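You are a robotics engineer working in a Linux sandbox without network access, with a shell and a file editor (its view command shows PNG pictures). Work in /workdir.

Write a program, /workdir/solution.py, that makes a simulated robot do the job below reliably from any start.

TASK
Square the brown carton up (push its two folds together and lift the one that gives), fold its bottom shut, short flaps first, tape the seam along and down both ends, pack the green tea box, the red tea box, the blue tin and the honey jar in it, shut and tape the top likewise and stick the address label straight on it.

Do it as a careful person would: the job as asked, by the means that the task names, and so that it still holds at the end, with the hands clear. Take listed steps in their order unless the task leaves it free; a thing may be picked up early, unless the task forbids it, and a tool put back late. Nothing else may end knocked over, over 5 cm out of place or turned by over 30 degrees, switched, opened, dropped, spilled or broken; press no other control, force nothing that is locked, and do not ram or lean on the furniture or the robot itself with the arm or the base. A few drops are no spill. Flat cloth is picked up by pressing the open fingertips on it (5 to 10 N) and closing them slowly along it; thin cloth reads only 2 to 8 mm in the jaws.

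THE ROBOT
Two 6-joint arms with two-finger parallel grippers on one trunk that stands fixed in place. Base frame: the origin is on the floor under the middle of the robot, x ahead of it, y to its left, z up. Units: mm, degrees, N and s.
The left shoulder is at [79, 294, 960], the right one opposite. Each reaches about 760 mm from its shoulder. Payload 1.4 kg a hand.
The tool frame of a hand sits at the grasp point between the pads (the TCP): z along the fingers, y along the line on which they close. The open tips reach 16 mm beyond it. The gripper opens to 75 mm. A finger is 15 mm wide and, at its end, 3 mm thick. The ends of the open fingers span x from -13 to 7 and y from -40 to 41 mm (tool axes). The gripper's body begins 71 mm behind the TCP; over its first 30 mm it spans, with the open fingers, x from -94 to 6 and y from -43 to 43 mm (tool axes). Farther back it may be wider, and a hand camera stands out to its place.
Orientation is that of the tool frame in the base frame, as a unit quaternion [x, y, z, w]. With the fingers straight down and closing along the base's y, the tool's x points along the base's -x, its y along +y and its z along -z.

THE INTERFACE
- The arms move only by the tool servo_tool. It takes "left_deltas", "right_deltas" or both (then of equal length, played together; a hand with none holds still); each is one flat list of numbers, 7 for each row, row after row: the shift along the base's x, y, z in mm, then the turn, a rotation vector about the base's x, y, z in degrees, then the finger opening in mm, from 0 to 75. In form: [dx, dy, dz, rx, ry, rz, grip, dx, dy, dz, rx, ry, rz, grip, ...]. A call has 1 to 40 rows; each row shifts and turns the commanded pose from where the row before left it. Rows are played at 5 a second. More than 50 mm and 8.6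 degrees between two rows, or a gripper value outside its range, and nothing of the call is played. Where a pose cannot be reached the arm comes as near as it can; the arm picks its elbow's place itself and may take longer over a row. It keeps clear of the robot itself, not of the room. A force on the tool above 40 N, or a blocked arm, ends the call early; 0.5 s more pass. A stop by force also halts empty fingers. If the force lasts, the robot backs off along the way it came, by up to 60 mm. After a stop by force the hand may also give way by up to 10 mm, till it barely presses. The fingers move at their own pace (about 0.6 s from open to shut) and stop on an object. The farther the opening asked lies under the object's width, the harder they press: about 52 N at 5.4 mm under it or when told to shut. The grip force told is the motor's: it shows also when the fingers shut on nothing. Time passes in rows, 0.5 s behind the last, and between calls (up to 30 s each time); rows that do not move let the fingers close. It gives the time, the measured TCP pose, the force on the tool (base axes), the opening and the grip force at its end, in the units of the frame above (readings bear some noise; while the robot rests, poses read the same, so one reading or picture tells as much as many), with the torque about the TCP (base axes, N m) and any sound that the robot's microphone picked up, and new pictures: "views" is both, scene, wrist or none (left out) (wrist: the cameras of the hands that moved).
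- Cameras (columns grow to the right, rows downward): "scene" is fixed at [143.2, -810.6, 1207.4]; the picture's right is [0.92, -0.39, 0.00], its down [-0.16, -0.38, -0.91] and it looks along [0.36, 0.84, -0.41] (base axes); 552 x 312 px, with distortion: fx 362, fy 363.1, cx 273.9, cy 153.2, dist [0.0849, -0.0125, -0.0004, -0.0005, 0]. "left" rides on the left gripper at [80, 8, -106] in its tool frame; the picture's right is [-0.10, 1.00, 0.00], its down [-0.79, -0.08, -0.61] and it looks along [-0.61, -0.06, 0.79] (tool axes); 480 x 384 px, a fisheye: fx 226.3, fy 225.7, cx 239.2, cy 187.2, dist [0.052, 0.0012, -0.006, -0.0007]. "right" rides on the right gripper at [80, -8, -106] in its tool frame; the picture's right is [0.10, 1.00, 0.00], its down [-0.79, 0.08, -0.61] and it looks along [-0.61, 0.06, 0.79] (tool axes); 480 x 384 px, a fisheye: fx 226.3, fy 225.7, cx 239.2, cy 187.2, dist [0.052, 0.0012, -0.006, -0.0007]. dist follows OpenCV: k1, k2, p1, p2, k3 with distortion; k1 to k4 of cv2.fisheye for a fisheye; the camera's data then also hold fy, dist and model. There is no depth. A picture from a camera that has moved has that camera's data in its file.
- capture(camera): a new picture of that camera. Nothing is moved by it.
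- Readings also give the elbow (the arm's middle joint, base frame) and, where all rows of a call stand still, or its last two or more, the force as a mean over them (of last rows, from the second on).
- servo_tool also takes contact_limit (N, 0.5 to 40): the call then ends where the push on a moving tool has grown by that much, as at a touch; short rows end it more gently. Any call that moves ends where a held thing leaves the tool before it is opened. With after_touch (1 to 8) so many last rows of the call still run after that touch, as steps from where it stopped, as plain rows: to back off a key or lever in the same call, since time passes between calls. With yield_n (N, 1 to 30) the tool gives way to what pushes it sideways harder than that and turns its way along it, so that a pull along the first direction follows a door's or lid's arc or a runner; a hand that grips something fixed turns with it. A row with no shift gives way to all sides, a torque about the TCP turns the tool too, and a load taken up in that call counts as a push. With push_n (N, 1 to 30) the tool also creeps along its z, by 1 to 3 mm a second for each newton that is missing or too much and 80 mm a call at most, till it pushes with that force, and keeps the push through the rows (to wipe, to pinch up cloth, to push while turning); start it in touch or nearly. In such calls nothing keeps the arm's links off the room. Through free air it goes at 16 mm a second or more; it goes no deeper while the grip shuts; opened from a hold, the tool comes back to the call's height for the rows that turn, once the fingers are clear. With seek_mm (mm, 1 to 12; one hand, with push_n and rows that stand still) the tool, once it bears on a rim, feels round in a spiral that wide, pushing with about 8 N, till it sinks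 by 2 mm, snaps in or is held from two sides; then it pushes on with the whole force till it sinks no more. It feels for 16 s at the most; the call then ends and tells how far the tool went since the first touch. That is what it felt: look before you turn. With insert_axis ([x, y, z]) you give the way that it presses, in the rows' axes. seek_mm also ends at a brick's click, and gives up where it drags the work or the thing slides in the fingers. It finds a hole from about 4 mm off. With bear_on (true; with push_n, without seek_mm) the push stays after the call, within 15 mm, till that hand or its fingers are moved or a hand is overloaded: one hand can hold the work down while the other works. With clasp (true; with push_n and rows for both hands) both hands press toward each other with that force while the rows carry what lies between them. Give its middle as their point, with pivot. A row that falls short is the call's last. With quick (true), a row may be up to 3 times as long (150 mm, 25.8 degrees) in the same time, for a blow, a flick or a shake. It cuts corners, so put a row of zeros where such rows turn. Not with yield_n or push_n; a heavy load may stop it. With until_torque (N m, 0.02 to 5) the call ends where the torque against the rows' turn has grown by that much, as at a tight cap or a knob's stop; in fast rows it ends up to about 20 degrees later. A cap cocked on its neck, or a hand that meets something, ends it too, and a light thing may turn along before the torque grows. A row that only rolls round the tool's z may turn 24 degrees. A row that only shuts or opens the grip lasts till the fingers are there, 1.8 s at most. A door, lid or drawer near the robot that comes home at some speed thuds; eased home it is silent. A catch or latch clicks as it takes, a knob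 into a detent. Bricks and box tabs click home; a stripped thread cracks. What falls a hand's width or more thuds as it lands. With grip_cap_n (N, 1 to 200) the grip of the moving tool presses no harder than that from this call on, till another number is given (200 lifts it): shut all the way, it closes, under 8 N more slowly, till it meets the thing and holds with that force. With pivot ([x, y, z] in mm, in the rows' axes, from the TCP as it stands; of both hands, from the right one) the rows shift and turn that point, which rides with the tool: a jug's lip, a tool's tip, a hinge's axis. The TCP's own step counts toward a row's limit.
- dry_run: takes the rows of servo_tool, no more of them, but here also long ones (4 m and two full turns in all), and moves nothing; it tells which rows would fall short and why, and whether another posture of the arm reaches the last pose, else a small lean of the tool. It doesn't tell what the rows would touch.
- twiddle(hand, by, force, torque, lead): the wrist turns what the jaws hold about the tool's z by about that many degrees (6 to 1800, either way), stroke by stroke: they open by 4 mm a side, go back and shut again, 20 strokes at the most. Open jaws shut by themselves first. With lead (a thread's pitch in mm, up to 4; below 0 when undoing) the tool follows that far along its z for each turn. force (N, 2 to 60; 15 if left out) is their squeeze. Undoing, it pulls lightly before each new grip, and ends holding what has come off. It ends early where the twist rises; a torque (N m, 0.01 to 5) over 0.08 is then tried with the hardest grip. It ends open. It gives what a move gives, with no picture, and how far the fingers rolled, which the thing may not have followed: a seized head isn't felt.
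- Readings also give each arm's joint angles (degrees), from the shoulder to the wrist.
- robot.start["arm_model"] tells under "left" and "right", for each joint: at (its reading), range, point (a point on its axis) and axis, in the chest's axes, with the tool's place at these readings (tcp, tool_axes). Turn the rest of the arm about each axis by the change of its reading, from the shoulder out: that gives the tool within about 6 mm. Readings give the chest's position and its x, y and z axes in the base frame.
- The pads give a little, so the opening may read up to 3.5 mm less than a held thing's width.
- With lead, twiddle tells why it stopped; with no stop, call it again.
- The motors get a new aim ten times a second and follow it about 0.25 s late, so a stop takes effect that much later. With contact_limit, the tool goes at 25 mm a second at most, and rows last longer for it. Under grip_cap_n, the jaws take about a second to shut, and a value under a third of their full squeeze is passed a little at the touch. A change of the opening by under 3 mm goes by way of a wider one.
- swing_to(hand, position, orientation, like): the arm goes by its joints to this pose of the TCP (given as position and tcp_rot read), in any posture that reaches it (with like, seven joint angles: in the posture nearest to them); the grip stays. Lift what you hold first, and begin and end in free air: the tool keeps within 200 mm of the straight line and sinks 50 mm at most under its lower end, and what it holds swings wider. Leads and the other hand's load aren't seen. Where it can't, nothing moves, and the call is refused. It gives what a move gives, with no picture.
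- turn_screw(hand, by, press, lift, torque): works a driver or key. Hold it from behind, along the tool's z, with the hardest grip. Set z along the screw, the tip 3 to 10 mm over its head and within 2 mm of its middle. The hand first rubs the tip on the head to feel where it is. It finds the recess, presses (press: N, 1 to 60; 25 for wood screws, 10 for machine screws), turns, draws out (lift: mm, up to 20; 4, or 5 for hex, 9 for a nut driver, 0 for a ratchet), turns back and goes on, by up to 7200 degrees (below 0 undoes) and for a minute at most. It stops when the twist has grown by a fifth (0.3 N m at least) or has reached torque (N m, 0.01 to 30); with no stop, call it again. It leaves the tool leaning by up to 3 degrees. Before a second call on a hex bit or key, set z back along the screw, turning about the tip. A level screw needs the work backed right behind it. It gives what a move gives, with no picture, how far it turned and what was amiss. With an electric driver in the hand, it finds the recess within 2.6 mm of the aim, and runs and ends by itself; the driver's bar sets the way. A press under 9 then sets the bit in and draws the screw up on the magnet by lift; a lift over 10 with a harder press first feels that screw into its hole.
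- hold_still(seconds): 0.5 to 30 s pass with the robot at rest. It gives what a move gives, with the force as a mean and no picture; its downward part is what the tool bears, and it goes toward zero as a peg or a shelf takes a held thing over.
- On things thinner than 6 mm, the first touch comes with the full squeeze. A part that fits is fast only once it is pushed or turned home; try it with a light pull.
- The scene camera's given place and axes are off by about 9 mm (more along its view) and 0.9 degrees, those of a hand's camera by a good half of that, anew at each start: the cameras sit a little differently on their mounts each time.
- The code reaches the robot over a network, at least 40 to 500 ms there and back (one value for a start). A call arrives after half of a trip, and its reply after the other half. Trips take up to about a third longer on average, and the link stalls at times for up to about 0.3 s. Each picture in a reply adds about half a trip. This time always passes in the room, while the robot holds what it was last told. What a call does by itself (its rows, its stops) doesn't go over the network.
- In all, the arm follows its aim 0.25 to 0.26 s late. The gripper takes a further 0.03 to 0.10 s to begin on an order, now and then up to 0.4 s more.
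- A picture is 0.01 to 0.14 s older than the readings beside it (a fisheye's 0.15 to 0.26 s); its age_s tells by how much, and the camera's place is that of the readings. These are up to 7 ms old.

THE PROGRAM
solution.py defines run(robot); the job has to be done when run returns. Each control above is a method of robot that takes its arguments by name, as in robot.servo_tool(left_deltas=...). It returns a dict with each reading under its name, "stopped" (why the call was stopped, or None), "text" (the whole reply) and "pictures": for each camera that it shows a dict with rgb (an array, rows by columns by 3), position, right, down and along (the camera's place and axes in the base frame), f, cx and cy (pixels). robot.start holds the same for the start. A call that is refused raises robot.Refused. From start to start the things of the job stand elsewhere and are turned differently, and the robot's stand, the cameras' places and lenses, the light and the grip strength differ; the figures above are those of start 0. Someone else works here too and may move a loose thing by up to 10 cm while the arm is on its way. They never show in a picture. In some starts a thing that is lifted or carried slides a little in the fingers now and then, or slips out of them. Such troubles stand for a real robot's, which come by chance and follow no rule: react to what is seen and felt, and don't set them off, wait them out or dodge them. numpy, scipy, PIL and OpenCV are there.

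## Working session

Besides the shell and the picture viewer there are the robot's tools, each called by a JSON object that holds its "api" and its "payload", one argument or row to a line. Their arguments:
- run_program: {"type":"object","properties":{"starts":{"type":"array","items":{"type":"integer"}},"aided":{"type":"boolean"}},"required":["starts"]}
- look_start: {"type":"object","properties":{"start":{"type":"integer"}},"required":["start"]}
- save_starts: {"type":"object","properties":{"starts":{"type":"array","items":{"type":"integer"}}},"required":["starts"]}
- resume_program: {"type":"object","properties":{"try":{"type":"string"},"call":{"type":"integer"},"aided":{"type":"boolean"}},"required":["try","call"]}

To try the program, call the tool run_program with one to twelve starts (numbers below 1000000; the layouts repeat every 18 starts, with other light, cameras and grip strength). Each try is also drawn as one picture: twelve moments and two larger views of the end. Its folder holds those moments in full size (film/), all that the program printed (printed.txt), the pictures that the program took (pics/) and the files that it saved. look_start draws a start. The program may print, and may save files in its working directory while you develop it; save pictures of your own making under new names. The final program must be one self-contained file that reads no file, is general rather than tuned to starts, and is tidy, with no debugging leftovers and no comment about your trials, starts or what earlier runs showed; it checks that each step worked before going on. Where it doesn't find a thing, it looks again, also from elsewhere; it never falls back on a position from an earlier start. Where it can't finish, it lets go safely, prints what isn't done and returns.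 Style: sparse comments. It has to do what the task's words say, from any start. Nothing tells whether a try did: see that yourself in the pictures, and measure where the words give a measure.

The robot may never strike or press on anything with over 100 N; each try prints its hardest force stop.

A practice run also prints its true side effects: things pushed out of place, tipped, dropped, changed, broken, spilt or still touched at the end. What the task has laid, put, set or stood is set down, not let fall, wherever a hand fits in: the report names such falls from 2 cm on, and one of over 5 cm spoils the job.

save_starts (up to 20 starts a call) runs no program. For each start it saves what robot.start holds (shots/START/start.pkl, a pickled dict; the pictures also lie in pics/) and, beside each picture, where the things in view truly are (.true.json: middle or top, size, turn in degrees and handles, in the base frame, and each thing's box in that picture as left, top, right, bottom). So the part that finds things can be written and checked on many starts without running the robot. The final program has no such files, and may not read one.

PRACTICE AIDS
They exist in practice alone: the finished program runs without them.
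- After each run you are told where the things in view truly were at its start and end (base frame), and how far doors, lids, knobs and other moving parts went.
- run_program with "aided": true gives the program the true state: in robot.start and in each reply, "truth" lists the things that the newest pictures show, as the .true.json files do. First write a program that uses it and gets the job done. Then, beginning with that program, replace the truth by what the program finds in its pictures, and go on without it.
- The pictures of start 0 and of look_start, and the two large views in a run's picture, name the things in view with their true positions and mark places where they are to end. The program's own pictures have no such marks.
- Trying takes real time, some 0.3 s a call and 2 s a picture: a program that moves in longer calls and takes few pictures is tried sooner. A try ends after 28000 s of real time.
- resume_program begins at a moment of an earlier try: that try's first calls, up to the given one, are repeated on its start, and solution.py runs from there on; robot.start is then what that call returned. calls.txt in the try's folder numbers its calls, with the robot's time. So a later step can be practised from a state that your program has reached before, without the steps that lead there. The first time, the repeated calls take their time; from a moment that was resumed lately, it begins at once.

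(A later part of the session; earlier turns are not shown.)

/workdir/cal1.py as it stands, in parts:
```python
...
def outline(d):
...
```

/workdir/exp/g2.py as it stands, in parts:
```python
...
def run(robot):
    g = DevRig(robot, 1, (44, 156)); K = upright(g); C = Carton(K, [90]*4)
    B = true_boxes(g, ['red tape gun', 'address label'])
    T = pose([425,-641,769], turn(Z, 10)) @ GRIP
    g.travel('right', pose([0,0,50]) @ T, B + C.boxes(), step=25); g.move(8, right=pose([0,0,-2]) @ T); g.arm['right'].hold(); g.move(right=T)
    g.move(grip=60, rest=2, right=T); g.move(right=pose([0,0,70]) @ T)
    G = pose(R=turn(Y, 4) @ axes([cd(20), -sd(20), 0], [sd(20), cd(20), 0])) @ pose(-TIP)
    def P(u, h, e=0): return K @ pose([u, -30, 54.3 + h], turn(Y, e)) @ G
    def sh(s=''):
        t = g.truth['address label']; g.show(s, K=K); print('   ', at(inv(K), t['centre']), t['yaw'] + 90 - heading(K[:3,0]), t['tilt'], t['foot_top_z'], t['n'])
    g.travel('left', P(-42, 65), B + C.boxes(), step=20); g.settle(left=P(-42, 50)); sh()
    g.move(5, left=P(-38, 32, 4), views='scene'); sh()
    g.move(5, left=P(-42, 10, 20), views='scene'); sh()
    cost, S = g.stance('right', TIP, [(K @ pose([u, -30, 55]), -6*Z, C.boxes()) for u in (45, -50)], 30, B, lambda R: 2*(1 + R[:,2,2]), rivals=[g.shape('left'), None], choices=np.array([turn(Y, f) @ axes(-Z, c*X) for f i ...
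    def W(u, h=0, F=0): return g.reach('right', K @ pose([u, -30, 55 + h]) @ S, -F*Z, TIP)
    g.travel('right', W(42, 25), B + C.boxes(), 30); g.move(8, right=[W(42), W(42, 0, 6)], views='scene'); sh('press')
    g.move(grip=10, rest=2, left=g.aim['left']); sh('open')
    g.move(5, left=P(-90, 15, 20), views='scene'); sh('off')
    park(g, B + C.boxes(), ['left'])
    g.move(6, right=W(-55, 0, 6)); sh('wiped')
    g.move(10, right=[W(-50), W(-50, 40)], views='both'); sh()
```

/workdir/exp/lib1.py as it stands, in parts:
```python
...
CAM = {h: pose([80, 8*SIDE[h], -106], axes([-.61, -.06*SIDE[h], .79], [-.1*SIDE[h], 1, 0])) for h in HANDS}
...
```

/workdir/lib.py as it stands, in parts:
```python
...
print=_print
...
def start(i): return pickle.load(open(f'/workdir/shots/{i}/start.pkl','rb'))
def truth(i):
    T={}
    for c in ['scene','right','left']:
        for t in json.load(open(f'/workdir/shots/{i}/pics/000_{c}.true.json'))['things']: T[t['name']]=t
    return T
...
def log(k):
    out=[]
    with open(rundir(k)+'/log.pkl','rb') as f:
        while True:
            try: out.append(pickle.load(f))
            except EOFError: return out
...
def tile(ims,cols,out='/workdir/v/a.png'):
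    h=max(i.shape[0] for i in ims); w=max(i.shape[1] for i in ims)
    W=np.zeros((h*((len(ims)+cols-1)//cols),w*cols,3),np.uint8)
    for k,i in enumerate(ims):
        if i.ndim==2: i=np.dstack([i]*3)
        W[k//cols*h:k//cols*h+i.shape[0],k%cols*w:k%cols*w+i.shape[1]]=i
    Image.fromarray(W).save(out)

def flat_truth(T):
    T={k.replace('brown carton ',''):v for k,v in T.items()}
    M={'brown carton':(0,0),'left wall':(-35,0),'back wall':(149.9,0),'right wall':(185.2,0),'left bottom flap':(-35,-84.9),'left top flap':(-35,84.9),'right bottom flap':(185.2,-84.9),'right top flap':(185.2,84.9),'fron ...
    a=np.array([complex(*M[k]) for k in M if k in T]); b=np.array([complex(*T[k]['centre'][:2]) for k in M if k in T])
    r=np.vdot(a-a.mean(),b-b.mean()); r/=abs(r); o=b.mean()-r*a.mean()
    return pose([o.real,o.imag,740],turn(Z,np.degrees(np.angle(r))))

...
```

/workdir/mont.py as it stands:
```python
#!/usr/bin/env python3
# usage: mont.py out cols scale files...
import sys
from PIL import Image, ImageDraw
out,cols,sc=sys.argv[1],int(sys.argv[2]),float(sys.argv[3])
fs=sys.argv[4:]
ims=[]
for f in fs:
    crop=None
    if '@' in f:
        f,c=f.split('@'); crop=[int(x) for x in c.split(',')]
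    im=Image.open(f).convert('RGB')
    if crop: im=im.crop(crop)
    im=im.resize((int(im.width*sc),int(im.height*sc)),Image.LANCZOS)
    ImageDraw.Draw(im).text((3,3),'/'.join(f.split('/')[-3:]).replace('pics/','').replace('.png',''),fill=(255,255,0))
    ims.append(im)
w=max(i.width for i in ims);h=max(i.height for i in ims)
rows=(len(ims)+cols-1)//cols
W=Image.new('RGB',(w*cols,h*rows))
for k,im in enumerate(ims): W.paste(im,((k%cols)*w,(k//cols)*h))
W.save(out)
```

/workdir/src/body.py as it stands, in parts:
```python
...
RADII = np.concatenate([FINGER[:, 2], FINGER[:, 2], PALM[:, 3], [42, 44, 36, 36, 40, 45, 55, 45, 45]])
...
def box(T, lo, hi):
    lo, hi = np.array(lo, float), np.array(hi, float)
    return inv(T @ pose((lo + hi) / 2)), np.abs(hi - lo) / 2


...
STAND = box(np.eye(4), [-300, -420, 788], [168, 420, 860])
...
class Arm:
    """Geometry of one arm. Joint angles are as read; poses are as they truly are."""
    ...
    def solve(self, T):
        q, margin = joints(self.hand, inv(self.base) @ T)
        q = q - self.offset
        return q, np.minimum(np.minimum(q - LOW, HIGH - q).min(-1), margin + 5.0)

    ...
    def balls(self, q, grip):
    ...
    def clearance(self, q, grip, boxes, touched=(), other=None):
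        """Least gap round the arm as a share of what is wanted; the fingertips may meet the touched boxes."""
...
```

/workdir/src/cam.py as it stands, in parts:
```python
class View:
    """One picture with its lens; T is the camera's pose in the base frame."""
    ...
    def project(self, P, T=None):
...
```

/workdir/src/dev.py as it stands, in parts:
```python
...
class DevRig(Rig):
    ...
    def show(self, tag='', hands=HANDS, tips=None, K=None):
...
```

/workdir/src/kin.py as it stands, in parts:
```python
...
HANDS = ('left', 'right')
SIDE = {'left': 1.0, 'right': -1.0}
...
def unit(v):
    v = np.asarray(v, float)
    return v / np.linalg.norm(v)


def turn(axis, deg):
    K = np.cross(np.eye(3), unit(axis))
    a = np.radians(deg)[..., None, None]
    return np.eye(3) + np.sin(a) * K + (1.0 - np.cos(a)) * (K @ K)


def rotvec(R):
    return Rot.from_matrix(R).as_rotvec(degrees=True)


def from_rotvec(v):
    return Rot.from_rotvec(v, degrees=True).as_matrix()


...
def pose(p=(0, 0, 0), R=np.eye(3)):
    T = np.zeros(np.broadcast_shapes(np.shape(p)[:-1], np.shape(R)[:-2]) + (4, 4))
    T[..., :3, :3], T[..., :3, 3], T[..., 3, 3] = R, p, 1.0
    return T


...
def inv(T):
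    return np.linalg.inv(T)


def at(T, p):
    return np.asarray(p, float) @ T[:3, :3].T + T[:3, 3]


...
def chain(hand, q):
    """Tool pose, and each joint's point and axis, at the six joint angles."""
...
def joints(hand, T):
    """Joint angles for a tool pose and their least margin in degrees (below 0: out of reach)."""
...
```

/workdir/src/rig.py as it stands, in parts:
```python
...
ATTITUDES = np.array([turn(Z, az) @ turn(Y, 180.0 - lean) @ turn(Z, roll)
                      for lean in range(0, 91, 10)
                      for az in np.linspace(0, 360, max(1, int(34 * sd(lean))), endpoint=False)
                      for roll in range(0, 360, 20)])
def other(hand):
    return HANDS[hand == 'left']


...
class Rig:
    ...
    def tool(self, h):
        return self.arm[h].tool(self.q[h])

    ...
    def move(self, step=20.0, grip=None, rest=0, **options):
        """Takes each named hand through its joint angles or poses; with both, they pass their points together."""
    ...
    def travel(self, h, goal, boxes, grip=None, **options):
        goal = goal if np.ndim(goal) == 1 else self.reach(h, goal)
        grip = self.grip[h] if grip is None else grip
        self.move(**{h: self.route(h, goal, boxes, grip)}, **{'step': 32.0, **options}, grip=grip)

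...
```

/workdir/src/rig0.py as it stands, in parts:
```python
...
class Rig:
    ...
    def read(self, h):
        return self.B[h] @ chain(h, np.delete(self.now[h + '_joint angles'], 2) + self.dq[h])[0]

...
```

{"api": "resume_program", "payload": {
  "try": "runs/044_start1",
  "call": 156,
  "aided": true
}}

```text
start 1: the program ran to its end; ended at 474 s after 18 calls; force stops 0; side effects: parcel label is still touched; parcel label does not stay where it was left; picture: runs/045_start1/film.png
truly, at the start (base frame, mm): brown carton middle [440.0, -215.0, 742.0], turned -95.0 degrees; green tea box middle [342.0, 27.0, 760.0], turned -152.0 degrees; brown carton inside top [395.0, -211.0, 818.0], turned -95.0 degrees; red tea box middle [365.0, 185.0, 760.0], turned -87.0 degrees; blue tin middle [459.0, 51.0, 760.0], turned 12.0 degrees; honey jar middle [484.0, 183.0, 760.0], turned 153.0 degrees; address label middle [583.0, 72.0, 815.0], turned -76.0 degrees; brown carton left bottom flap middle [358.0, -173.0, 748.0], turned to 0.0 degrees (shut 90.0, open 0.0); brown carton front bottom flap middle [351.0, -208.0, 742.0], turned to 0.0 degrees (shut 90.0, open 0.0); brown carton left wall middle [443.0, -180.0, 748.0], turned to 2.0 degrees (shut 90.0, open 0.0); brown carton back bottom flap middle [339.0, -357.0, 751.0], turned to 0.0 degrees (shut 90.0, open 0.0); brown carton left top flap middle [527.0, -187.0, 748.0], turned to 0.0 degrees (shut 90.0, open 0.0); brown carton back wall middle [428.0, -364.0, 751.0], turned to 178.0 degrees (shut 90.0, open 0.0); brown carton right bottom flap middle [340.0, -393.0, 744.0], turned to -0.0 degrees (shut 90.0, open 0.0); brown carton right wall middle [425.0, -400.0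, 744.0], turned to 2.0 degrees (shut 90.0, open 0.0); brown carton back top flap middle [516.0, -372.0, 751.0], turned to 0.0 degrees (shut 90.0, open 0.0)
truly, at the end (base frame, mm): green tea box middle [342.0, 27.0, 760.0], turned -152.0 degrees; brown carton inside top [420.0, -172.0, 818.0], turned -53.0 degrees; red tea box middle [365.0, 185.0, 760.0], turned -87.0 degrees; blue tin middle [459.0, 51.0, 760.0], turned 12.0 degrees; honey jar middle [484.0, 183.0, 760.0], turned 153.0 degrees; address label middle [389.0, 295.0, 986.0], turned -5.0 degrees; brown carton back wall middle [459.0, -151.0, 895.0], turned to 92.6 degrees (shut 90.0, open 0.0); brown carton back bottom flap middle [419.0, -181.0, 857.0], turned to 90.1 degrees (shut 90.0, open 0.0); brown carton left bottom flap middle [376.0, -117.0, 817.0], turned to 89.9 degrees (shut 90.0, open 0.0); brown carton left wall middle [391.0, -59.0, 819.0], turned to 87.4 degrees (shut 90.0, open 0.0); brown carton right bottom flap middle [464.0, -236.0, 820.0], turned to 89.9 degrees (shut 90.0, open 0.0); brown carton front bottom flap middle [415.0, -176.0, 780.0], turned to 90.2 degrees (shut 90.0, open 0.0); brown carton back top flap middle [531.0, -98.0, 895.0], turned to 0.1 degrees (shut 90.0, open 0.0); brown carton right wall middle [524.0, -238.0, 819.0], turned to 87.4 degrees (shut 90.0, open 0.0); brown carton left top flap middle [459.0, -9.0, 819.0], turned to 1.1 degrees (shut 90.0, open 0.0); brown carton right top flap middle [592.0, -187.0, 818.0], turned to 1.4 degrees (shut 90.0, open 0.0)
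truly, parts that move: brown carton left bottom flap turns from 90 (shut) to 0 (open) degrees: 0 at the start, 0 to 90 on the way, 89.9 at the end; brown carton front bottom flap turns from 90 (shut) to 0 (open) degrees: 0 at the start, 0 to 90.3 on the way, 90.2 at the end; brown carton left wall turns from 90 (shut) to 0 (open) degrees: 2 at the start, 2 to 87.4 on the way, 87.4 at the end; brown carton back bottom flap turns from 90 (shut) to 0 (open) degrees: 0 at the start, 0 to 90.2 on the way, 90.1 at the end; brown carton left top flap turns from 90 (shut) to 0 (open) degrees: 0 at the start, 0 to 1.1 on the way, 1.1 at the end; brown carton back wall turns from 90 (shut) to 0 (open) degrees: 178 at the start, 92.6 to 178 on the way, 92.6 at the end; brown carton right bottom flap turns from 90 (shut) to 0 (open) degrees: -0 at the start, -0 to 90 on the way, 89.9 at the end; brown carton right wall turns from 90 (shut) to 0 (open) degrees: 2 at the start, 2 to 87.4 on the way, 87.4 at the end
```

```bash
cd /workdir && ./last | cut -c1-110; ./pv 3 2 '*scene@200,60,440,190'; cp v/a.png v/b.png; ./pv 1 1 '*right'; ./mont.py v/a.png 1 1 v/b.png $(ls -d runs/* | tail -1)/pics/*right.png
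```

```text
runs/045_start1 05:21:36
#165 t448 | l [-42 -31 108] F[-1 1 2] | r [303 -395 -45] F[-0 0 -1] | C [418 -248 881] y-39 up-43 bb90 fb90 ft
 [-0.9 -30.3 107.8] -1.778362101124614 2 [972.0, 977.0] 165
#166 t449 | l [-36 -32 102] F[-2 2 3] | r [303 -395 -45] F[-0 1 -1] | C [421 -252 876] y-39 up-42 bb90 fb90 lb
 [3.9 -32.8 103.8] -1.778362101124614 1 [968.0, 973.0] 166
#167 t451 | l [-30 -32 107] F[-1 1 2] | r [303 -395 -45] F[-0 1 -1] | C [425 -256 876] y-39 up-43 bb90 fb90 lb
 [10.3 -32.6 106.8] -0.778362101124614 1 [967.0, 979.0] 167
0.14470243813141548 [-0.1 0 -1 ] [-1 0 0.1]
#169 t458 press | l [-37 -25 79] F[0 -1 1] | r [49 -34 37] F[-1 0 1] | C [438 -205 819] y-37 up-0 bb90 fb90 lb
 [-4.5 -22.9 82.8] 0.22163789887538599 40 [937.0, 962.0] 169
#170 t459 open | l [-40 -24 72] F[0 1 2] | r [48 -34 37] F[1 -0 0] | C [438 -205 819] y-37 up-0 bb90 fb90 lb90
 [-7.3 -22.6 71.8] -0.778362101124614 42 [925.0, 951.0] 170
#171 t462 off | l [-93 -25 61] F[3 -2 -2] | r [48 -34 37] F[0 -0 0] | C [406 -184 819] y-40 up0 bb90 fb90 lb90
 [-55.1 -25 46.8] -3.778362101124614 23 [897.0, 929.0] 171
#173 t472 wiped | l [-335 342 160] F[-0 -1 -1] | r [-49 -34 41] F[2 0 1] | C [457 -148 819] y-53 up0 bb90 fb90
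 [-309.1 340.3 119.8] 110.22163789887539 95 [919.0, 1054.0] 173
#174 t474 | l [-335 342 160] F[0 -0 -1] | r [-49 -31 93] F[-0 -0 -3] | C [457 -148 819] y-53 up0 bb90 fb90 lb9
 [-312.1 347 119.8] 121.22163789887539 91 [918.0, 1054.0] 174
```

View /workdir/v/a.png

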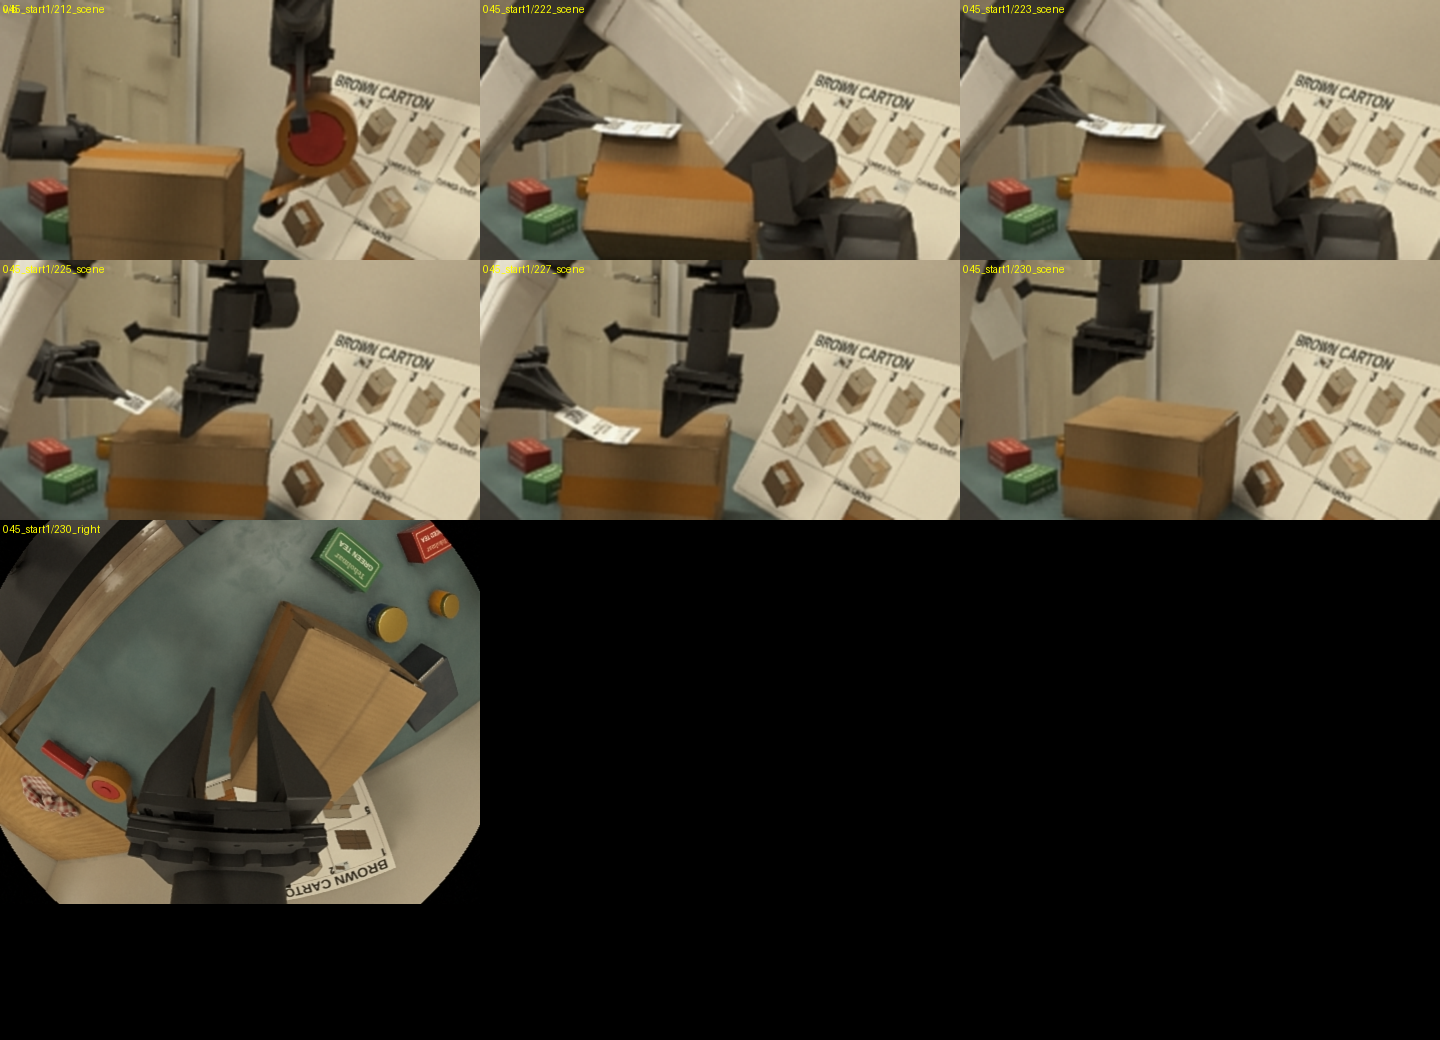

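```bash
cd /workdir && python - <<'E'
s=open('exp/g2.py').read().split('\n')
s=[l for l in s if not ('425,-641' in l or "pose([0,0,50]) @ T" in l or 'grip=60' in l)]
s='\n'.join(s).replace('(44, 156)','(45, 162)').replace("    g.travel('left', P(-42, 65)","    g.show(); g.move(left=[pose([10,50,20]) @ g.tool('left'), pose([10,50,110]) @ g.tool('left')])\n    g.travel('left', P(-42, 65)")
open('exp/g2.py','w').write(s)
from lib import *
for e in log(45)[:9]: print(e['n'],e['left_position'],e['right_position'])
E
./mk exp/lib1.py exp/g2.py
```

```text
156 [443.6, 48.2, 877.7] [548.3, -304.7, 1052.6]
157 [443.3, 48.1, 877.6] [376.7, -675.7, 817.9]
158 [443.3, 48.1, 877.6] [376.7, -677.1, 771.0]
159 [443.3, 48.1, 877.6] [376.2, -676.7, 770.1]
160 [443.2, 48.1, 877.6] [375.5, -676.4, 769.9]
161 [443.2, 48.1, 877.6] [378.2, -675.8, 838.4]
162 [356.6, -149.4, 972.7] [378.1, -676.1, 838.5]
163 [356.6, -149.9, 962.6] [378.1, -676.1, 838.6]
164 [356.9, -150.0, 961.9] [378.2, -676.1, 838.6]
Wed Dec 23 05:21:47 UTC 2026
```

```bash
cd /workdir && sed -i 's/(45, 162)/(45, 161)/; s/t\[.yaw.\] + 90 - heading(K\[:3,0\])/round(t["yaw"] + 90 - heading(K[:3,0]))/' exp/g2.py && ./mk exp/lib1.py exp/g2.py && python fake.py 1 45 161 | grep -v '^ *\['
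```

```text
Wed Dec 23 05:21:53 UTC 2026
0.0852934788693503 [0.1 0 -1 ] [-1 0 -0.1]
```

{"api": "resume_program", "payload": {
  "try": "runs/045_start1",
  "call": 161,
  "aided": true
}}

```text
start 1: the program ran to its end; ended at 474 s after 14 calls; force stops 0; side effects: none; picture: runs/046_start1/film.png
truly, at the start (base frame, mm): brown carton middle [440.0, -215.0, 742.0], turned -95.0 degrees; green tea box middle [342.0, 27.0, 760.0], turned -152.0 degrees; brown carton inside top [395.0, -211.0, 818.0], turned -95.0 degrees; red tea box middle [365.0, 185.0, 760.0], turned -87.0 degrees; blue tin middle [459.0, 51.0, 760.0], turned 12.0 degrees; honey jar middle [484.0, 183.0, 760.0], turned 153.0 degrees; address label middle [583.0, 72.0, 815.0], turned -76.0 degrees; brown carton left bottom flap middle [358.0, -173.0, 748.0], turned to 0.0 degrees (shut 90.0, open 0.0); brown carton front bottom flap middle [351.0, -208.0, 742.0], turned to 0.0 degrees (shut 90.0, open 0.0); brown carton left wall middle [443.0, -180.0, 748.0], turned to 2.0 degrees (shut 90.0, open 0.0); brown carton back bottom flap middle [339.0, -357.0, 751.0], turned to 0.0 degrees (shut 90.0, open 0.0); brown carton left top flap middle [527.0, -187.0, 748.0], turned to 0.0 degrees (shut 90.0, open 0.0); brown carton back wall middle [428.0, -364.0, 751.0], turned to 178.0 degrees (shut 90.0, open 0.0); brown carton right bottom flap middle [340.0, -393.0, 744.0], turned to -0.0 degrees (shut 90.0, open 0.0); brown carton right wall middle [425.0, -400.0, 744.0], turned to 2.0 degrees (shut 90.0, open 0.0); brown carton back top flap middle [516.0, -372.0, 751.0], turned to 0.0 degrees (shut 90.0, open 0.0)
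truly, at the end (base frame, mm): brown carton middle [289.0, -172.0, 866.0], turned -43.0 degrees; green tea box middle [334.0, 41.0, 760.0], turned -168.0 degrees; brown carton inside top [341.0, -116.0, 911.0], turned -43.0 degrees; red tea box middle [365.0, 185.0, 760.0], turned -87.0 degrees; blue tin middle [459.0, 51.0, 760.0], turned 12.0 degrees; honey jar middle [484.0, 183.0, 760.0], turned 153.0 degrees; address label middle [320.0, -138.0, 919.0], turned -134.0 degrees; brown carton front bottom flap middle [315.0, -144.0, 917.0], turned to 90.2 degrees (shut 90.0, open 0.0); brown carton right bottom flap middle [399.0, -167.0, 913.0], turned to 89.9 degrees (shut 90.0, open 0.0); brown carton back bottom flap middle [372.0, -92.0, 917.0], turned to 90.1 degrees (shut 90.0, open 0.0); brown carton left bottom flap middle [288.0, -69.0, 913.0], turned to 89.9 degrees (shut 90.0, open 0.0); brown carton right wall middle [426.0, -194.0, 866.0], turned to 87.4 degrees (shut 90.0, open 0.0); brown carton back wall middle [398.0, -64.0, 866.0], turned to 92.6 degrees (shut 90.0, open 0.0); brown carton left wall middle [262.0, -42.0, 866.0], turned to 87.4 degrees (shut 90.0, open 0.0); brown carton front top flap middle [289.0, -172.0, 778.0], turned to 0.4 degrees (shut 90.0, open 0.0); brown carton right top flap middle [426.0, -194.0, 782.0], turned to 0.0 degrees (shut 90.0, open 0.0)
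truly, parts that move: brown carton left bottom flap turns from 90 (shut) to 0 (open) degrees: 0 at the start, 0 to 90 on the way, 89.9 at the end; brown carton front bottom flap turns from 90 (shut) to 0 (open) degrees: 0 at the start, 0 to 90.3 on the way, 90.2 at the end; brown carton left wall turns from 90 (shut) to 0 (open) degrees: 2 at the start, 2 to 87.4 on the way, 87.4 at the end; brown carton back bottom flap turns from 90 (shut) to 0 (open) degrees: 0 at the start, 0 to 90.2 on the way, 90.1 at the end; brown carton left top flap turns from 90 (shut) to 0 (open) degrees: 0 at the start, 0 to 0 on the way, -0 at the end; brown carton back wall turns from 90 (shut) to 0 (open) degrees: 178 at the start, 92.6 to 178 on the way, 92.6 at the end; brown carton right bottom flap turns from 90 (shut) to 0 (open) degrees: -0 at the start, -0 to 90 on the way, 89.9 at the end; brown carton right wall turns from 90 (shut) to 0 (open) degrees: 2 at the start, 2 to 87.4 on the way, 87.4 at the end
```

```bash
cd /workdir && ./last | cut -c1-110; ./pv 3 1.5 '*scene@200,60,440,190' '*right@100,0,380,260'
```

```text
runs/046_start1 05:23:49
#161 t439 | l [448 39 884] F[1 -0 -0] | r [380 -670 820] F[-1 1 -3] | C [403 -173 866] y-40 up-90 bb90 fb90 lb
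#166 t447 | l [-42 -29 101] F[1 -1 -2] | r [303 -395 -45] F[-1 -1 -1] | C [403 -173 866] y-40 up-90 bb90 fb90 
 [-5 -29.9 86.8] -1 21 [936.0, 970.0] 166
#167 t449 | l [-36 -30 93] F[-1 1 0] | r [303 -395 -45] F[0 -0 1] | C [403 -173 866] y-40 up-90 bb90 fb90 lb90
 [-0.1 -31 76.8] -1 24 [924.0, 963.0] 167
#168 t450 | l [-40 -29 72] F[0 -2 -1] | r [303 -395 -45] F[0 1 -0] | C [403 -173 866] y-40 up-90 bb90 fb90 lb9
 [-0.1 -31 64.8] -2 12 [919.0, 944.0] 168
0.08520246397950221 [0.1 0 -1 ] [-1 0 -0.1]
#170 t458 press | l [-40 -29 72] F[1 -1 -1] | r [45 -34 53] F[2 1 9] | C [403 -173 866] y-40 up-90 bb90 fb90 l
 [-0.8 -30.2 65.8] -2 16 [919.0, 945.0] 170
#171 t459 open | l [-40 -29 72] F[-1 1 0] | r [43 -33 52] F[-0 0 5] | C [403 -174 866] y-40 up-90 bb90 fb90 lb
 [-1.5 -30.9 62.8] -2 11 [919.0, 940.0] 171
#172 t462 off | l [-88 -29 75] F[2 -2 -1] | r [43 -33 52] F[-0 -0 6] | C [403 -174 866] y-40 up-90 bb90 fb90 l
 [-2.9 -30.8 53.8] -2 4 [919.0, 922.0] 172
#174 t471 wiped | l [-327 345 167] F[0 -0 0] | r [-42 -30 53] F[2 -2 6] | C [344 -118 866] y-43 up-90 bb90 fb9
 [-85.6 -26.1 53.8] -4 3 [919.0, 921.0] 174
#175 t474 | l [-327 345 167] F[0 -0 0] | r [-47 -32 93] F[-0 0 -3] | C [344 -118 866] y-43 up-90 bb90 fb90 lb9
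 [-86.3 -26.7 52.8] -4 0 [919.0, 919.0] 175
```

View /workdir/v/a.png

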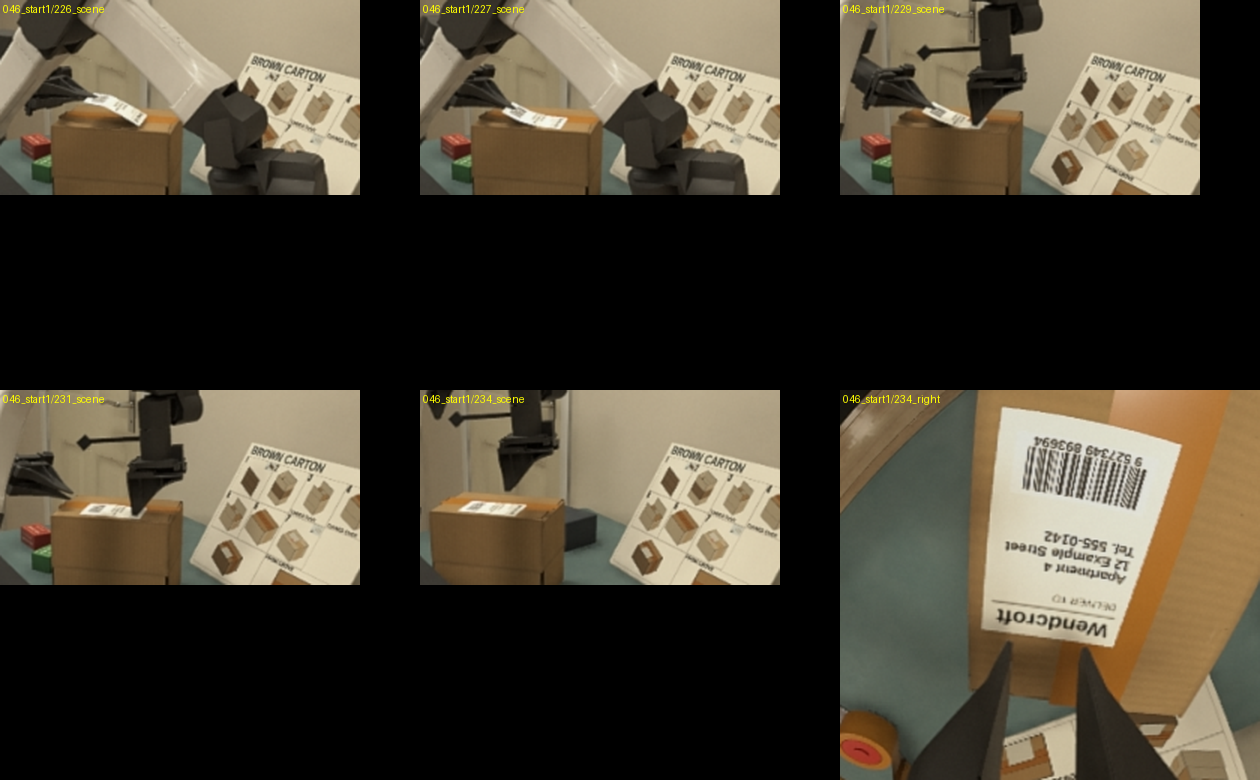

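```bash
cd /workdir
python - <<'E'
from lib import *
tile([cv2.resize(View(start(i)['pictures']['scene']).rgb[30:,130:],None,fx=.62,fy=.62,interpolation=cv2.INTER_AREA) for i in range(18)],6)
E
cat cal1.py cal2.py
```

```text
from lib import *
from scipy.optimize import least_squares
import sys
def outline(d):
    # d: long v, short v, left wall u, left flap u, right wall u, right flap u, slot l, slot r
    lv,sv,lw,lf,rw,rf,sl,sr=d
    zt=lambda u: np.interp(u,[-110,40],[7.2,12.4])
    segs=[]
    for s in (1,-1):
        segs+=[((50,s*lv),(250,s*lv),(0,s),14),((lf,s*56),(lf,s*116),(-1,0),5),((rf,s*58),(rf,s*120),(1,0),5)]
        segs+=[((sl,s*60),(sl,s*112),(1,0),4),((sr,s*60),(sr,s*112),(-1,0),4)]
    segs+=[((lw,-40),(lw,40),(-1,0),6),((rw,-42),(rw,42),(1,0),6)]
    P=[];N=[];K=[]
    for k,(a,b,n,m) in enumerate(segs):
        p=np.linspace(a,b,m); P.append(np.c_[p,zt(p[:,0])]); N+=[(*n,0)]*m; K+=[m==4]*m
    return np.vstack(P),np.array(N,float),np.array(K)
def measure(v,P,N,slot,reach):
    p=v.project(P); t=v.project(P+np.cross(Z,N))-p; n=np.c_[-t[:,1],t[:,0]]; n/=np.linalg.norm(n,axis=1,keepdims=True)
    n*=np.sign(((v.project(P+N)-p)*n).sum(1))[:,None]
    s=np.arange(-reach-9,reach+9.01,0.5)
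    m=(p[:,None]+n[:,None]*s[None,:,None]).astype(np.float32)
    im=cv2.GaussianBlur(v.rgb.astype(np.float32),(0,0),0.7)
    c=cv2.remap(im,m[...,0],m[...,1],cv2.INTER_LINEAR)
    f=c[...,0]-c[...,2]; tan=(f/(c.sum(-1)+20)>0.13)&(c[...,0]>70); teal=(c[...,1]>c[...,0]*1.1)&(c[...,1]>35)
    g=np.roll(f,2,1)-np.roll(f,-2,1)
    ok=np.roll(tan,5,1)&np.roll(tan,10,1)&(np.roll(teal,-6,1)|np.roll(teal,-17,1)|slot[:,None])&(np.abs(s)<=reach)
    k=np.argmax(g*ok,1); i=np.arange(len(p)); good=ok[i,k]&(g[i,k]>12)
    a,b,c_=g[i,k-1],g[i,k],g[i,np.minimum(k+1,len(s)-1)]
    off=s[k]+0.5*np.clip(0.5*(a-c_)/(a-2*b+c_-1e-6),-1,1)
    if reach>8: good&=~slot
    return p+n*off[:,None],n,good
def torque(h,q):
    T,p,a=chain(h,q)
    ms=[(1.5,(p[1]+p[2])/2,1),(1.0,(p[2]+p[3])/2,2),(0.5,p[3],3),(0.4,p[4],4),(0.7,at(T,[-44,0,-100]),5)]
    return np.array([sum(np.cross(c-p[j],[0,0,-9.81*m])@a[j] for m,c,k in ms if k>=j) for j in range(6)])/1000
def mount(h):
    p=start(0); v=View(p['pictures'][h]); return inv(pose(p[h+'_position'],Rot.from_quat(p[h+'_tcp_rot']).as_matrix()))@v.told
if __name__=='__main__':
  d0=np.array([127,122,-110,-107,260,257,37,43.])
  for st in (10,1,14):
    L=log((6,st)); Tt=truth(st)
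    for e in L: Tt.update({t['name']:t for t in e['truth']})
    C=flat_truth(Tt)
    for h in HANDS:
        D=[]
        for e in L[1:]:
            if h in e['pictures']:
                v=View(e['pictures'][h]); M=pose(e[h+'_position'],Rot.from_quat(e[h+'_tcp_rot']).as_matrix()); q=np.delete(e[h+'_joint angles'],2)
                D.append((v,q,inv(chain(h,q)[0])@v.told,torque(h,q)))
        def cam(x,dd):
            v,q,mt,tq=dd
            return chain(h,q+x[:6]+x[12:18]*tq)[0]@mt@pose(x[6:9],from_rotvec(x[9:12]))
        x=np.zeros(26); sig=np.r_[[2]*6,[4]*3,[.5]*3,[.3]*6,[3]*8]
        for reach in (25,20,10,5,4,3):
            P,N,K=outline(d0+x[18:]); ms=[]
            for dd in D:
                dd[0].T=cam(x,dd); ms.append(measure(dd[0],at(C,P),N@C[:3,:3].T,K,reach))
            def res(x):
                P=at(C,outline(d0+x[18:])[0])
                return np.concatenate([((dd[0].project(P,cam(x,dd))-m)*n).sum(1)[g] for dd,(m,n,g) in zip(D,ms)]+[x/sig])
            x=least_squares(res,x,loss='soft_l1',f_scale=max(1,reach/5),max_nfev=8).x
        r=res(x)[:-26]
        np.set_printoptions(precision=2)
        print(st,h,'n',len(r),'rms',r.std().round(2),'med',np.median(abs(r)).round(2),'dq',x[:6],'mount',x[6:12],'sag',x[12:18],'\n    dims',d0+x[18:], 'mount',D[0][2][:3,3])
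        P=at(C,outline(d0+x[18:])[0])
        print('    per view',np.array([((dd[0].project(P,cam(x,dd))-m)*n).sum(1)[g].std() for dd,(m,n,g) in zip(D,ms)]))
        print('    tcp err',np.array([chain(h,dd[1]+x[:6]+x[12:18]*dd[3])[0][:3,3]-chain(h,dd[1])[0][:3,3] for dd in D[:4]]).round().tolist())
from cal1 import *
np.set_printoptions(precision=2)
d0=np.array([127,122,-111,-107.7,261,257.6,36.8,43.])
P0,N0,K=outline(d0)
G={'dq':[2]*6,'mount':[4]*3+[.5]*3,'sag':[.5]*6,'lash':[.5]*6,'dir':[.5]*6,'base':[5]*3+[1]*3,'gain':[2]*6,'lens':[2,3,3],'s2':[1]*12}
def build(st,h):
    L=log((6 if st in (10,1,14) else 18,st)); Tt=truth(st)
    for e in L: Tt.update({t['name']:t for t in e['truth']})
    C=flat_truth(Tt); D=[]
    for e0,e in zip(L,L[1:]):
        if h in e['pictures']:
            v=View(e['pictures'][h]); q=np.delete(e[h+'_joint angles'],2); v.f0=v.f; v.c0=v.c
            D.append((v,q,inv(chain(h,q)[0])@v.told,torque(h,q),np.sign(q-np.delete(e0[h+'_joint angles'],2))))
    return C,D
def fit(h,C,D,groups,ms=None,p0=None):
    sig=np.concatenate([G[g] for g in groups])
    def un(x):
        p={g:np.zeros(len(G[g])) for g in G};k=0
        for g in groups: p[g]=x[k:k+len(G[g])];k+=len(G[g])
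        return p
    def cam(p,dd):
        v,q,mt,tq,dr=dd
        v.f=v.f0*(1+p['lens'][0]/100); v.c=v.c0+p['lens'][1:]
        B=pose([60,300*SIDE[h],900]); a=np.radians(q-[20,30,80,50,90,0])
        return B@pose(p['base'][:3],from_rotvec(p['base'][3:]))@inv(B)@chain(h,q+p['dq']+p['sag']*tq+p['lash']*np.tanh(tq/.05)+p['dir']*dr+p['gain']*a+p['s2'][:6]*a*a+p['s2'][6:]*a**3)[0]@mt@pose(p['mount'][:3],from_rotvec(p['mount'][3:]))
    P=at(C,P0); x=np.zeros(len(sig)) if p0 is None else np.concatenate([p0[g] for g in groups])
    def res(x):
        p=un(x)
        return np.concatenate([((dd[0].project(P,cam(p,dd))-m)*n).sum(1)[g] for dd,(m,n,g) in zip(D,ms)]+[x/sig])
    for reach in ((25,20,10,5,3) if ms is None else (0,)):
        if reach:
            ms=[]
            for dd in D:
                dd[0].T=cam(un(x),dd); ms.append(measure(dd[0],P,N0@C[:3,:3].T,K,reach))
        x=least_squares(res,x,loss='soft_l1',f_scale=max(.7,reach/5),max_nfev=6).x
    r=res(x)[:-len(x)]
    return un(x),ms,r

if __name__=='__main__':
  out={}
  for st in (10,1,14,5,0):
    for h in HANDS:
      C,D=build(st,h); G['lash']=[.1]*6; G['dir']=[.1]*6; p,ms,r=fit(h,C,D,['dq','mount','base','lash','dir'])
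      out[st,h]=p
      s0=start(st); q=np.delete(s0[h+'_joint angles'],2); B=pose([60,300*SIDE[h],900])
      T=B@pose(p['base'][:3],from_rotvec(p['base'][3:]))@inv(B)@chain(h,q+p['dq'])[0]
      print(st,h,np.abs(r).mean().round(2),'start err',T[:3,3]-s0[h+'_position'],*[f'{k}{p[k].round(1)}' for k in ('dq','mount','base')])
  pickle.dump(out,open('cal.pkl','wb'))
```

View /workdir/v/a.png

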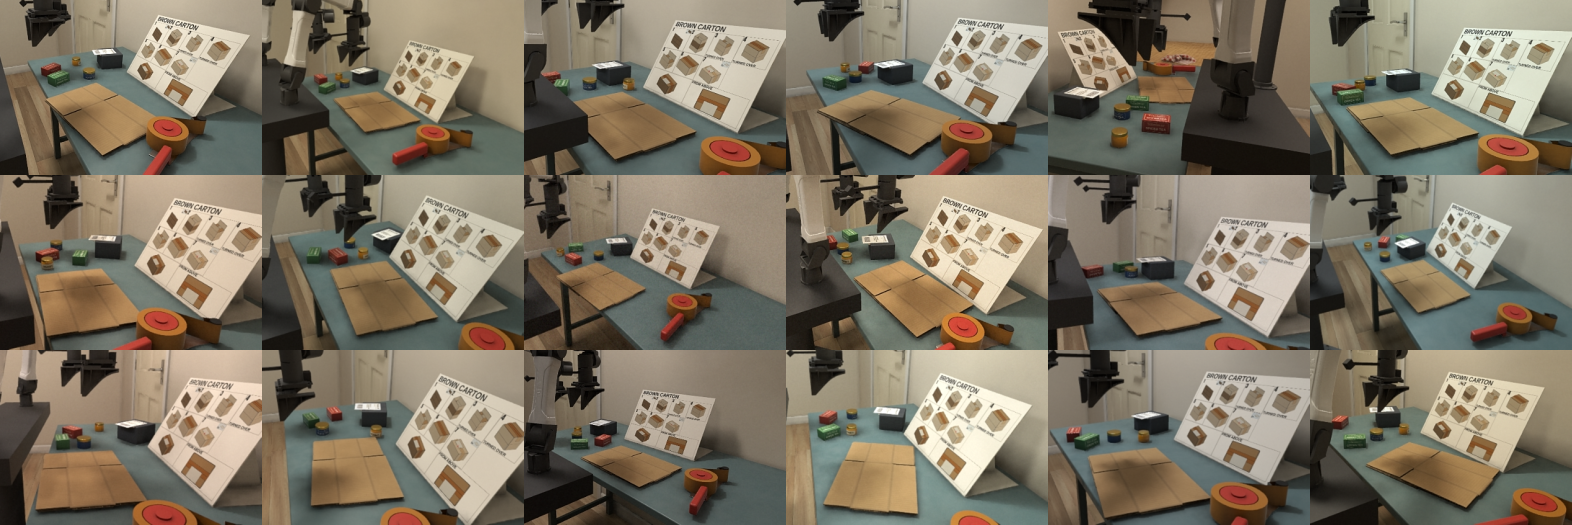

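```bash
cd /workdir && python - <<'E'
from lib import *
c=pickle.load(open('cal.pkl','rb'))
np.set_printoptions(precision=2)
for k in ('dq','mount','base'):
    a=np.array([p[k] for (s,h),p in c.items() if s!=5]); print(k,np.sqrt((a**2).mean(0)), a.mean(0))
for s in (10,1,14,0): print(s,c[s,'left']['base'].round(1),c[s,'right']['base'].round(1))
Q=np.array([[np.delete(start(i)[h+'_joint angles'],2) for h in HANDS] for i in range(18)]); print(Q.min(0),Q.max(0))
for h in HANDS:
    M=np.array([inv(chain(h,np.delete(start(i)[h+'_joint angles'],2))[0])@View(start(i)['pictures'][h]).told for i in range(18)])
    print(M[:,:3,3].mean(0),M[:,:3,3].std(0),rotvec(M[:,:3,:3]).std(0), np.ptp([start(i)['pictures'][h]['f'] for i in range(18)]))
print([start(i)['chest position'] for i in range(0,18,3)])
print(np.array([start(i)['pictures']['scene']['position'] for i in range(18)]).round().T)
print(pickle.load(open('layouts.pkl','rb'))[1]['carton leaflet'])
E
```

```text
dq [0.19 1.06 0.57 2.2  0.57 2.16] [-0.    0.9  -0.12  0.66  0.22 -0.61]
mount [2.86 2.8  3.94 0.23 0.35 0.26] [ 0.29  0.32 -2.49 -0.03 -0.13  0.01]
base [9.9  2.26 2.91 0.19 0.73 0.05] [ 3.08 -1.06 -1.89 -0.08 -0.73  0.01]
10 [11.6 -3.8 -3.1 -0.1 -0.8 -0. ] [-2.6 -0.8 -2.7  0.1 -0.6  0. ]
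1 [-15.9  -2.2   1.7  -0.4  -0.7   0.1] [-3.7  3.2 -0.7  0.2 -0.7  0. ]
14 [14.   0.2 -0.4 -0.2 -0.8  0.1] [ 9.1 -2.3 -1.7 -0.1 -0.6  0. ]
0 [ 2.6 -2.1 -1.8 -0.1 -0.9 -0. ] [ 9.5 -0.8 -6.5  0.1 -0.7 -0.1]
[[-38.    4.1  80.9  71.5  89.6 -37.7]
 [  6.   -0.1  81.3  72.   89.6   6. ]] [[ 46.9  24.   98.9  85.4  90.6  46.7]
 [ 44.9  20.9 102.8  83.6  90.2  44.7]]
[  79.57    7.92 -106.17] [0.33 0.27 0.18] [0.07 0.08 0.05] 0.0
[  79.21   -7.81 -106.08] [0.54 0.25 0.46] [0.08 0.05 0.06] 0.0
[[0.1, -0.0, 959.9], [-0.0, -0.0, 960.0], [-0.1, -0.1, 960.1], [-0.1, -0.1, 960.1], [0.1, -0.0, 960.1], [0.1, 0.1, 960.0]]
[[  143.  -145.   -43.   154.   124.    90.   111.   102.   -78.   -67.    90.    53.   316.   332.  -279.   267.   134.   -53.]
 [ -811. -1191.  -891.  -846.   922.  -779.  -877.  -846. -1086.  -947.  -982. -1207.  -965.  -864. -1014.  -932.  -915.  -819.]
 [ 1207.  1235.  1101.  1099.  1104.  1046.  1128.  1259.  1342.  1288.  1055.  1383.  1058.  1227.  1198.  1218.  1084.  1166.]]
{'name': 'carton leaflet', 'centre': [706.0, -317.0, 873.0], 'size': [420.0, 193.0, 265.0], 'yaw': -94.0, 'tilt': 0, 'foot_top_z': [740.0, 1005.0]}
```

```bash
cd /workdir && cat > design.py <<'E'
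from cal1 import *
rng=np.random.default_rng(0)
P0,N0,_=outline(np.array([127,122,-111,-107.7,261,257.6,36.8,43.]))
Cs=[flat_truth(truth(i)) for i in (0,1,4,9,14,7)]
sig=np.r_[[1,1,1,2,2,2],[4]*3+[.5]*3,[10,5,5,.5,.7,.3]]
def model(h,x,q):
    B=pose([60,300*SIDE[h],900]); T=B@pose(x[12:15],from_rotvec(x[15:]))@inv(B)@chain(h,q+x[:6])[0]
    return T,T@CAM[h]@pose(x[6:9],from_rotvec(x[9:12]))
obst=[STAND,box(np.eye(4),[0,-2000,0],[2000,2000,830]),box(pose([500,-280,740],turn(Y,36)),[0,-330,0],[100,330,340]),box(np.eye(4),[-100,-100,0],[120,100,2000])]
PARK=np.array([-25., 5, 85, 75, 90, 0]); out={}
for h in HANDS:
    arm=Arm(h); v=View(start(0)['pictures'][h])
    W=pose(rng.uniform([260,-200 if h=='left' else -450,760],[550,250 if h=='left' else -30,980],(3000,3)),ATTITUDES[rng.integers(len(ATTITUDES),size=3000)])
    q,m=joints(h,W); W=q[m>3][:150]
    Jw=np.stack([(model(h,.01*e,W)[0]-model(h,0*e,W)[0])[:,:3,3]/.01 for e in np.eye(18)],-1).reshape(-1,18); M=Jw.T@Jw/len(W)
    q=rng.uniform([-50,-30,35,-75,15,-105],[75,70,150,80,165,105],(60000,6))
    T=model(h,np.zeros(18),q)[1]; d=np.array([430,-200,740])-T[:,:3,3]; r=np.linalg.norm(d,axis=1)
    q=q[((T[:,:3,:3]@unit([0,-.3,1])*d).sum(1)/r>.85)&(r<480)&(d[:,2]/r<-.5)]
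    o=Arm(other(h)); q=q[arm.clearance(q,75,obst,other=(o.balls(PARK,75),RADII))>1.5][:1200]
    Tc=np.array([model(h,.01*e,q)[1] for e in np.vstack([np.zeros(18),np.eye(18)])])
    I=np.zeros((len(q),len(Cs),21,21))
    for c,C in enumerate(Cs):
        P=at(C,P0); Tn=np.cross(Z,N0@C[:3,:3].T)
        for k in range(len(q)):
            T=Tc[0,k]; p=v.project(P,T); t=v.project(P+Tn,T)-p; n=np.c_[-t[:,1],t[:,0]]; n/=np.linalg.norm(n,axis=1,keepdims=True)+1e-9
            ok=(np.hypot(*(p-v.c).T)<235)&(p[:,1]>5)&(p[:,1]<270)&~((p[:,1]>130)&(abs(p[:,0]-240)<130))
            g=np.stack([((v.project(P+e,T)-p)*n).sum(1) for e in np.eye(3)],1)
            D=(Tc[1:,k]@inv(T)-np.eye(4))/.01
            J=np.c_[-np.einsum('na,iab,nb->ni',g,D[:,:3],np.c_[P,np.ones(len(P))]),g[:,:2],(g*np.cross(Z,P-C[:3,3])).sum(1)/57][ok]
            Jq=J[:,:6]*.06; S=np.eye(len(J))*.5**2+Jq@Jq.T
            I[k,c]=J.T@np.linalg.solve(S,J)
    H0=np.diag(1/np.r_[sig,.01,.01,.001]**2); sel=[]
    def val(H): return np.sqrt(np.einsum('...ij,ji->...',np.linalg.inv(H)[...,:18,:18],M)).mean(-1)
    for it in range(40):
        if len(sel)==10: sel.pop(0)
        s=val(H0+I[sel].sum(0)+I); sel.append(int(s.argmin()))
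        if it in(3,5,7,9,39): print(h,len(q),len(sel),s.min().round(2))
    Q=q[sel].round(); 
    import itertools
    def length(o): A=np.vstack([PARK,Q[list(o)],PARK]); return np.abs(np.diff(A,axis=0)).max(1).sum()
    o=list(range(10))
    for _ in range(5000):
        i,j=sorted(rng.integers(0,11,2)); o2=o[:i]+o[i:j][::-1]+o[j:]
        if length(o2)<=length(o): o=o2
    out[h]=Q[o].astype(int).tolist(); print(out[h],length(o)); print(model(h,np.zeros(18),Q[o])[1][:,:3,3].round().T)
pickle.dump(out,open('survey.pkl','wb'))
E
time python design.py
```

```text
left 334 4 2.13
left 334 6 1.55
left 334 8 1.27
left 334 10 1.11
left 334 10 1.08
[[49, 40, 68, 71, 77, -85], [46, 43, 75, 44, 47, -98], [26, 38, 124, -51, 16, -101], [19, 25, 146, -69, 22, -100], [23, -12, 139, -10, 47, -68], [50, 2, 132, -17, 84, 7], [20, 25, 142, -53, 42, 96], [52, 14, 126, -25, 71, 84], [48, 61, 41, 58, 84, 44], [10, 50, 69, 74, 53, 14]] 655.0
[[ 431.  463.  516.  472.  405.  249.  267.  176.  302.  368.]
 [  38.  -48.   50.  147.  203.   54.   88.  -68.  -97.  191.]
 [ 983.  908.  909.  952.  994.  926.  970. 1010.  945.  985.]]
right 1138 4 1.59
right 1138 6 1.05
right 1138 8 0.85
right 1138 10 0.76
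right 1138 10 0.73
[[49, 43, 51, 77, 109, 80], [44, 10, 126, 43, 150, 105], [-38, -8, 145, 15, 51, 17], [-31, -28, 146, 46, 24, 1], [-7, -3, 148, -11, 73, -88], [54, 6, 137, 38, 133, -80], [51, 13, 146, -23, 158, -19], [-12, 43, 70, 67, 68, -101], [-32, 36, 102, 77, 20, -50], [-42, 45, 83, 79, 68, 3]] 730.0
[[ 281.  275.  204.  130.  364.  301.  229.  512.  254.  272.]
 [  99.  -80. -336. -281. -439. -192. -209. -487. -395. -463.]
 [1023.  876.  936.  997.  943. 1029.  893.  938.  919.  983.]]
real	0m7.951s
user	0m7.694s
sys	0m0.509s
```

```bash
cd /workdir && python - <<'E'
import pickle
S=pickle.load(open('survey.pkl','rb'))
S['left']=S['left']+[[-5,35,75,65,85,0]]
S['right']=S['right']+[[-55,25,85,70,95,-30]]
open('exp/s1.py','w').write('''
SURVEY = %r
PARK = np.array([-25., 5, 85, 75, 90, 0])
@guarded
def run(robot):
    g = DevRig(robot)
    B = [STAND,box(np.eye(4),[0,-2000,0],[2000,2000,830]),box(pose([500,-280,740],turn(Y,36)),[0,-330,0],[100,330,340]),box(np.eye(4),[-100,-100,0],[120,100,2000])]
    g.travel('right', PARK, B)
    for h in HANDS:
        for q in SURVEY[h]: g.travel(h, np.array(q, float), B, views='wrist', rest=2, step=40)
        g.travel(h, PARK, B, views='both' if h == 'right' else 'wrist', rest=2)
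''' % S)
E
./mk exp/s1.py; for i in 0 4 9; do python fake.py $i; done
```

```text
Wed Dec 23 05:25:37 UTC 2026
```

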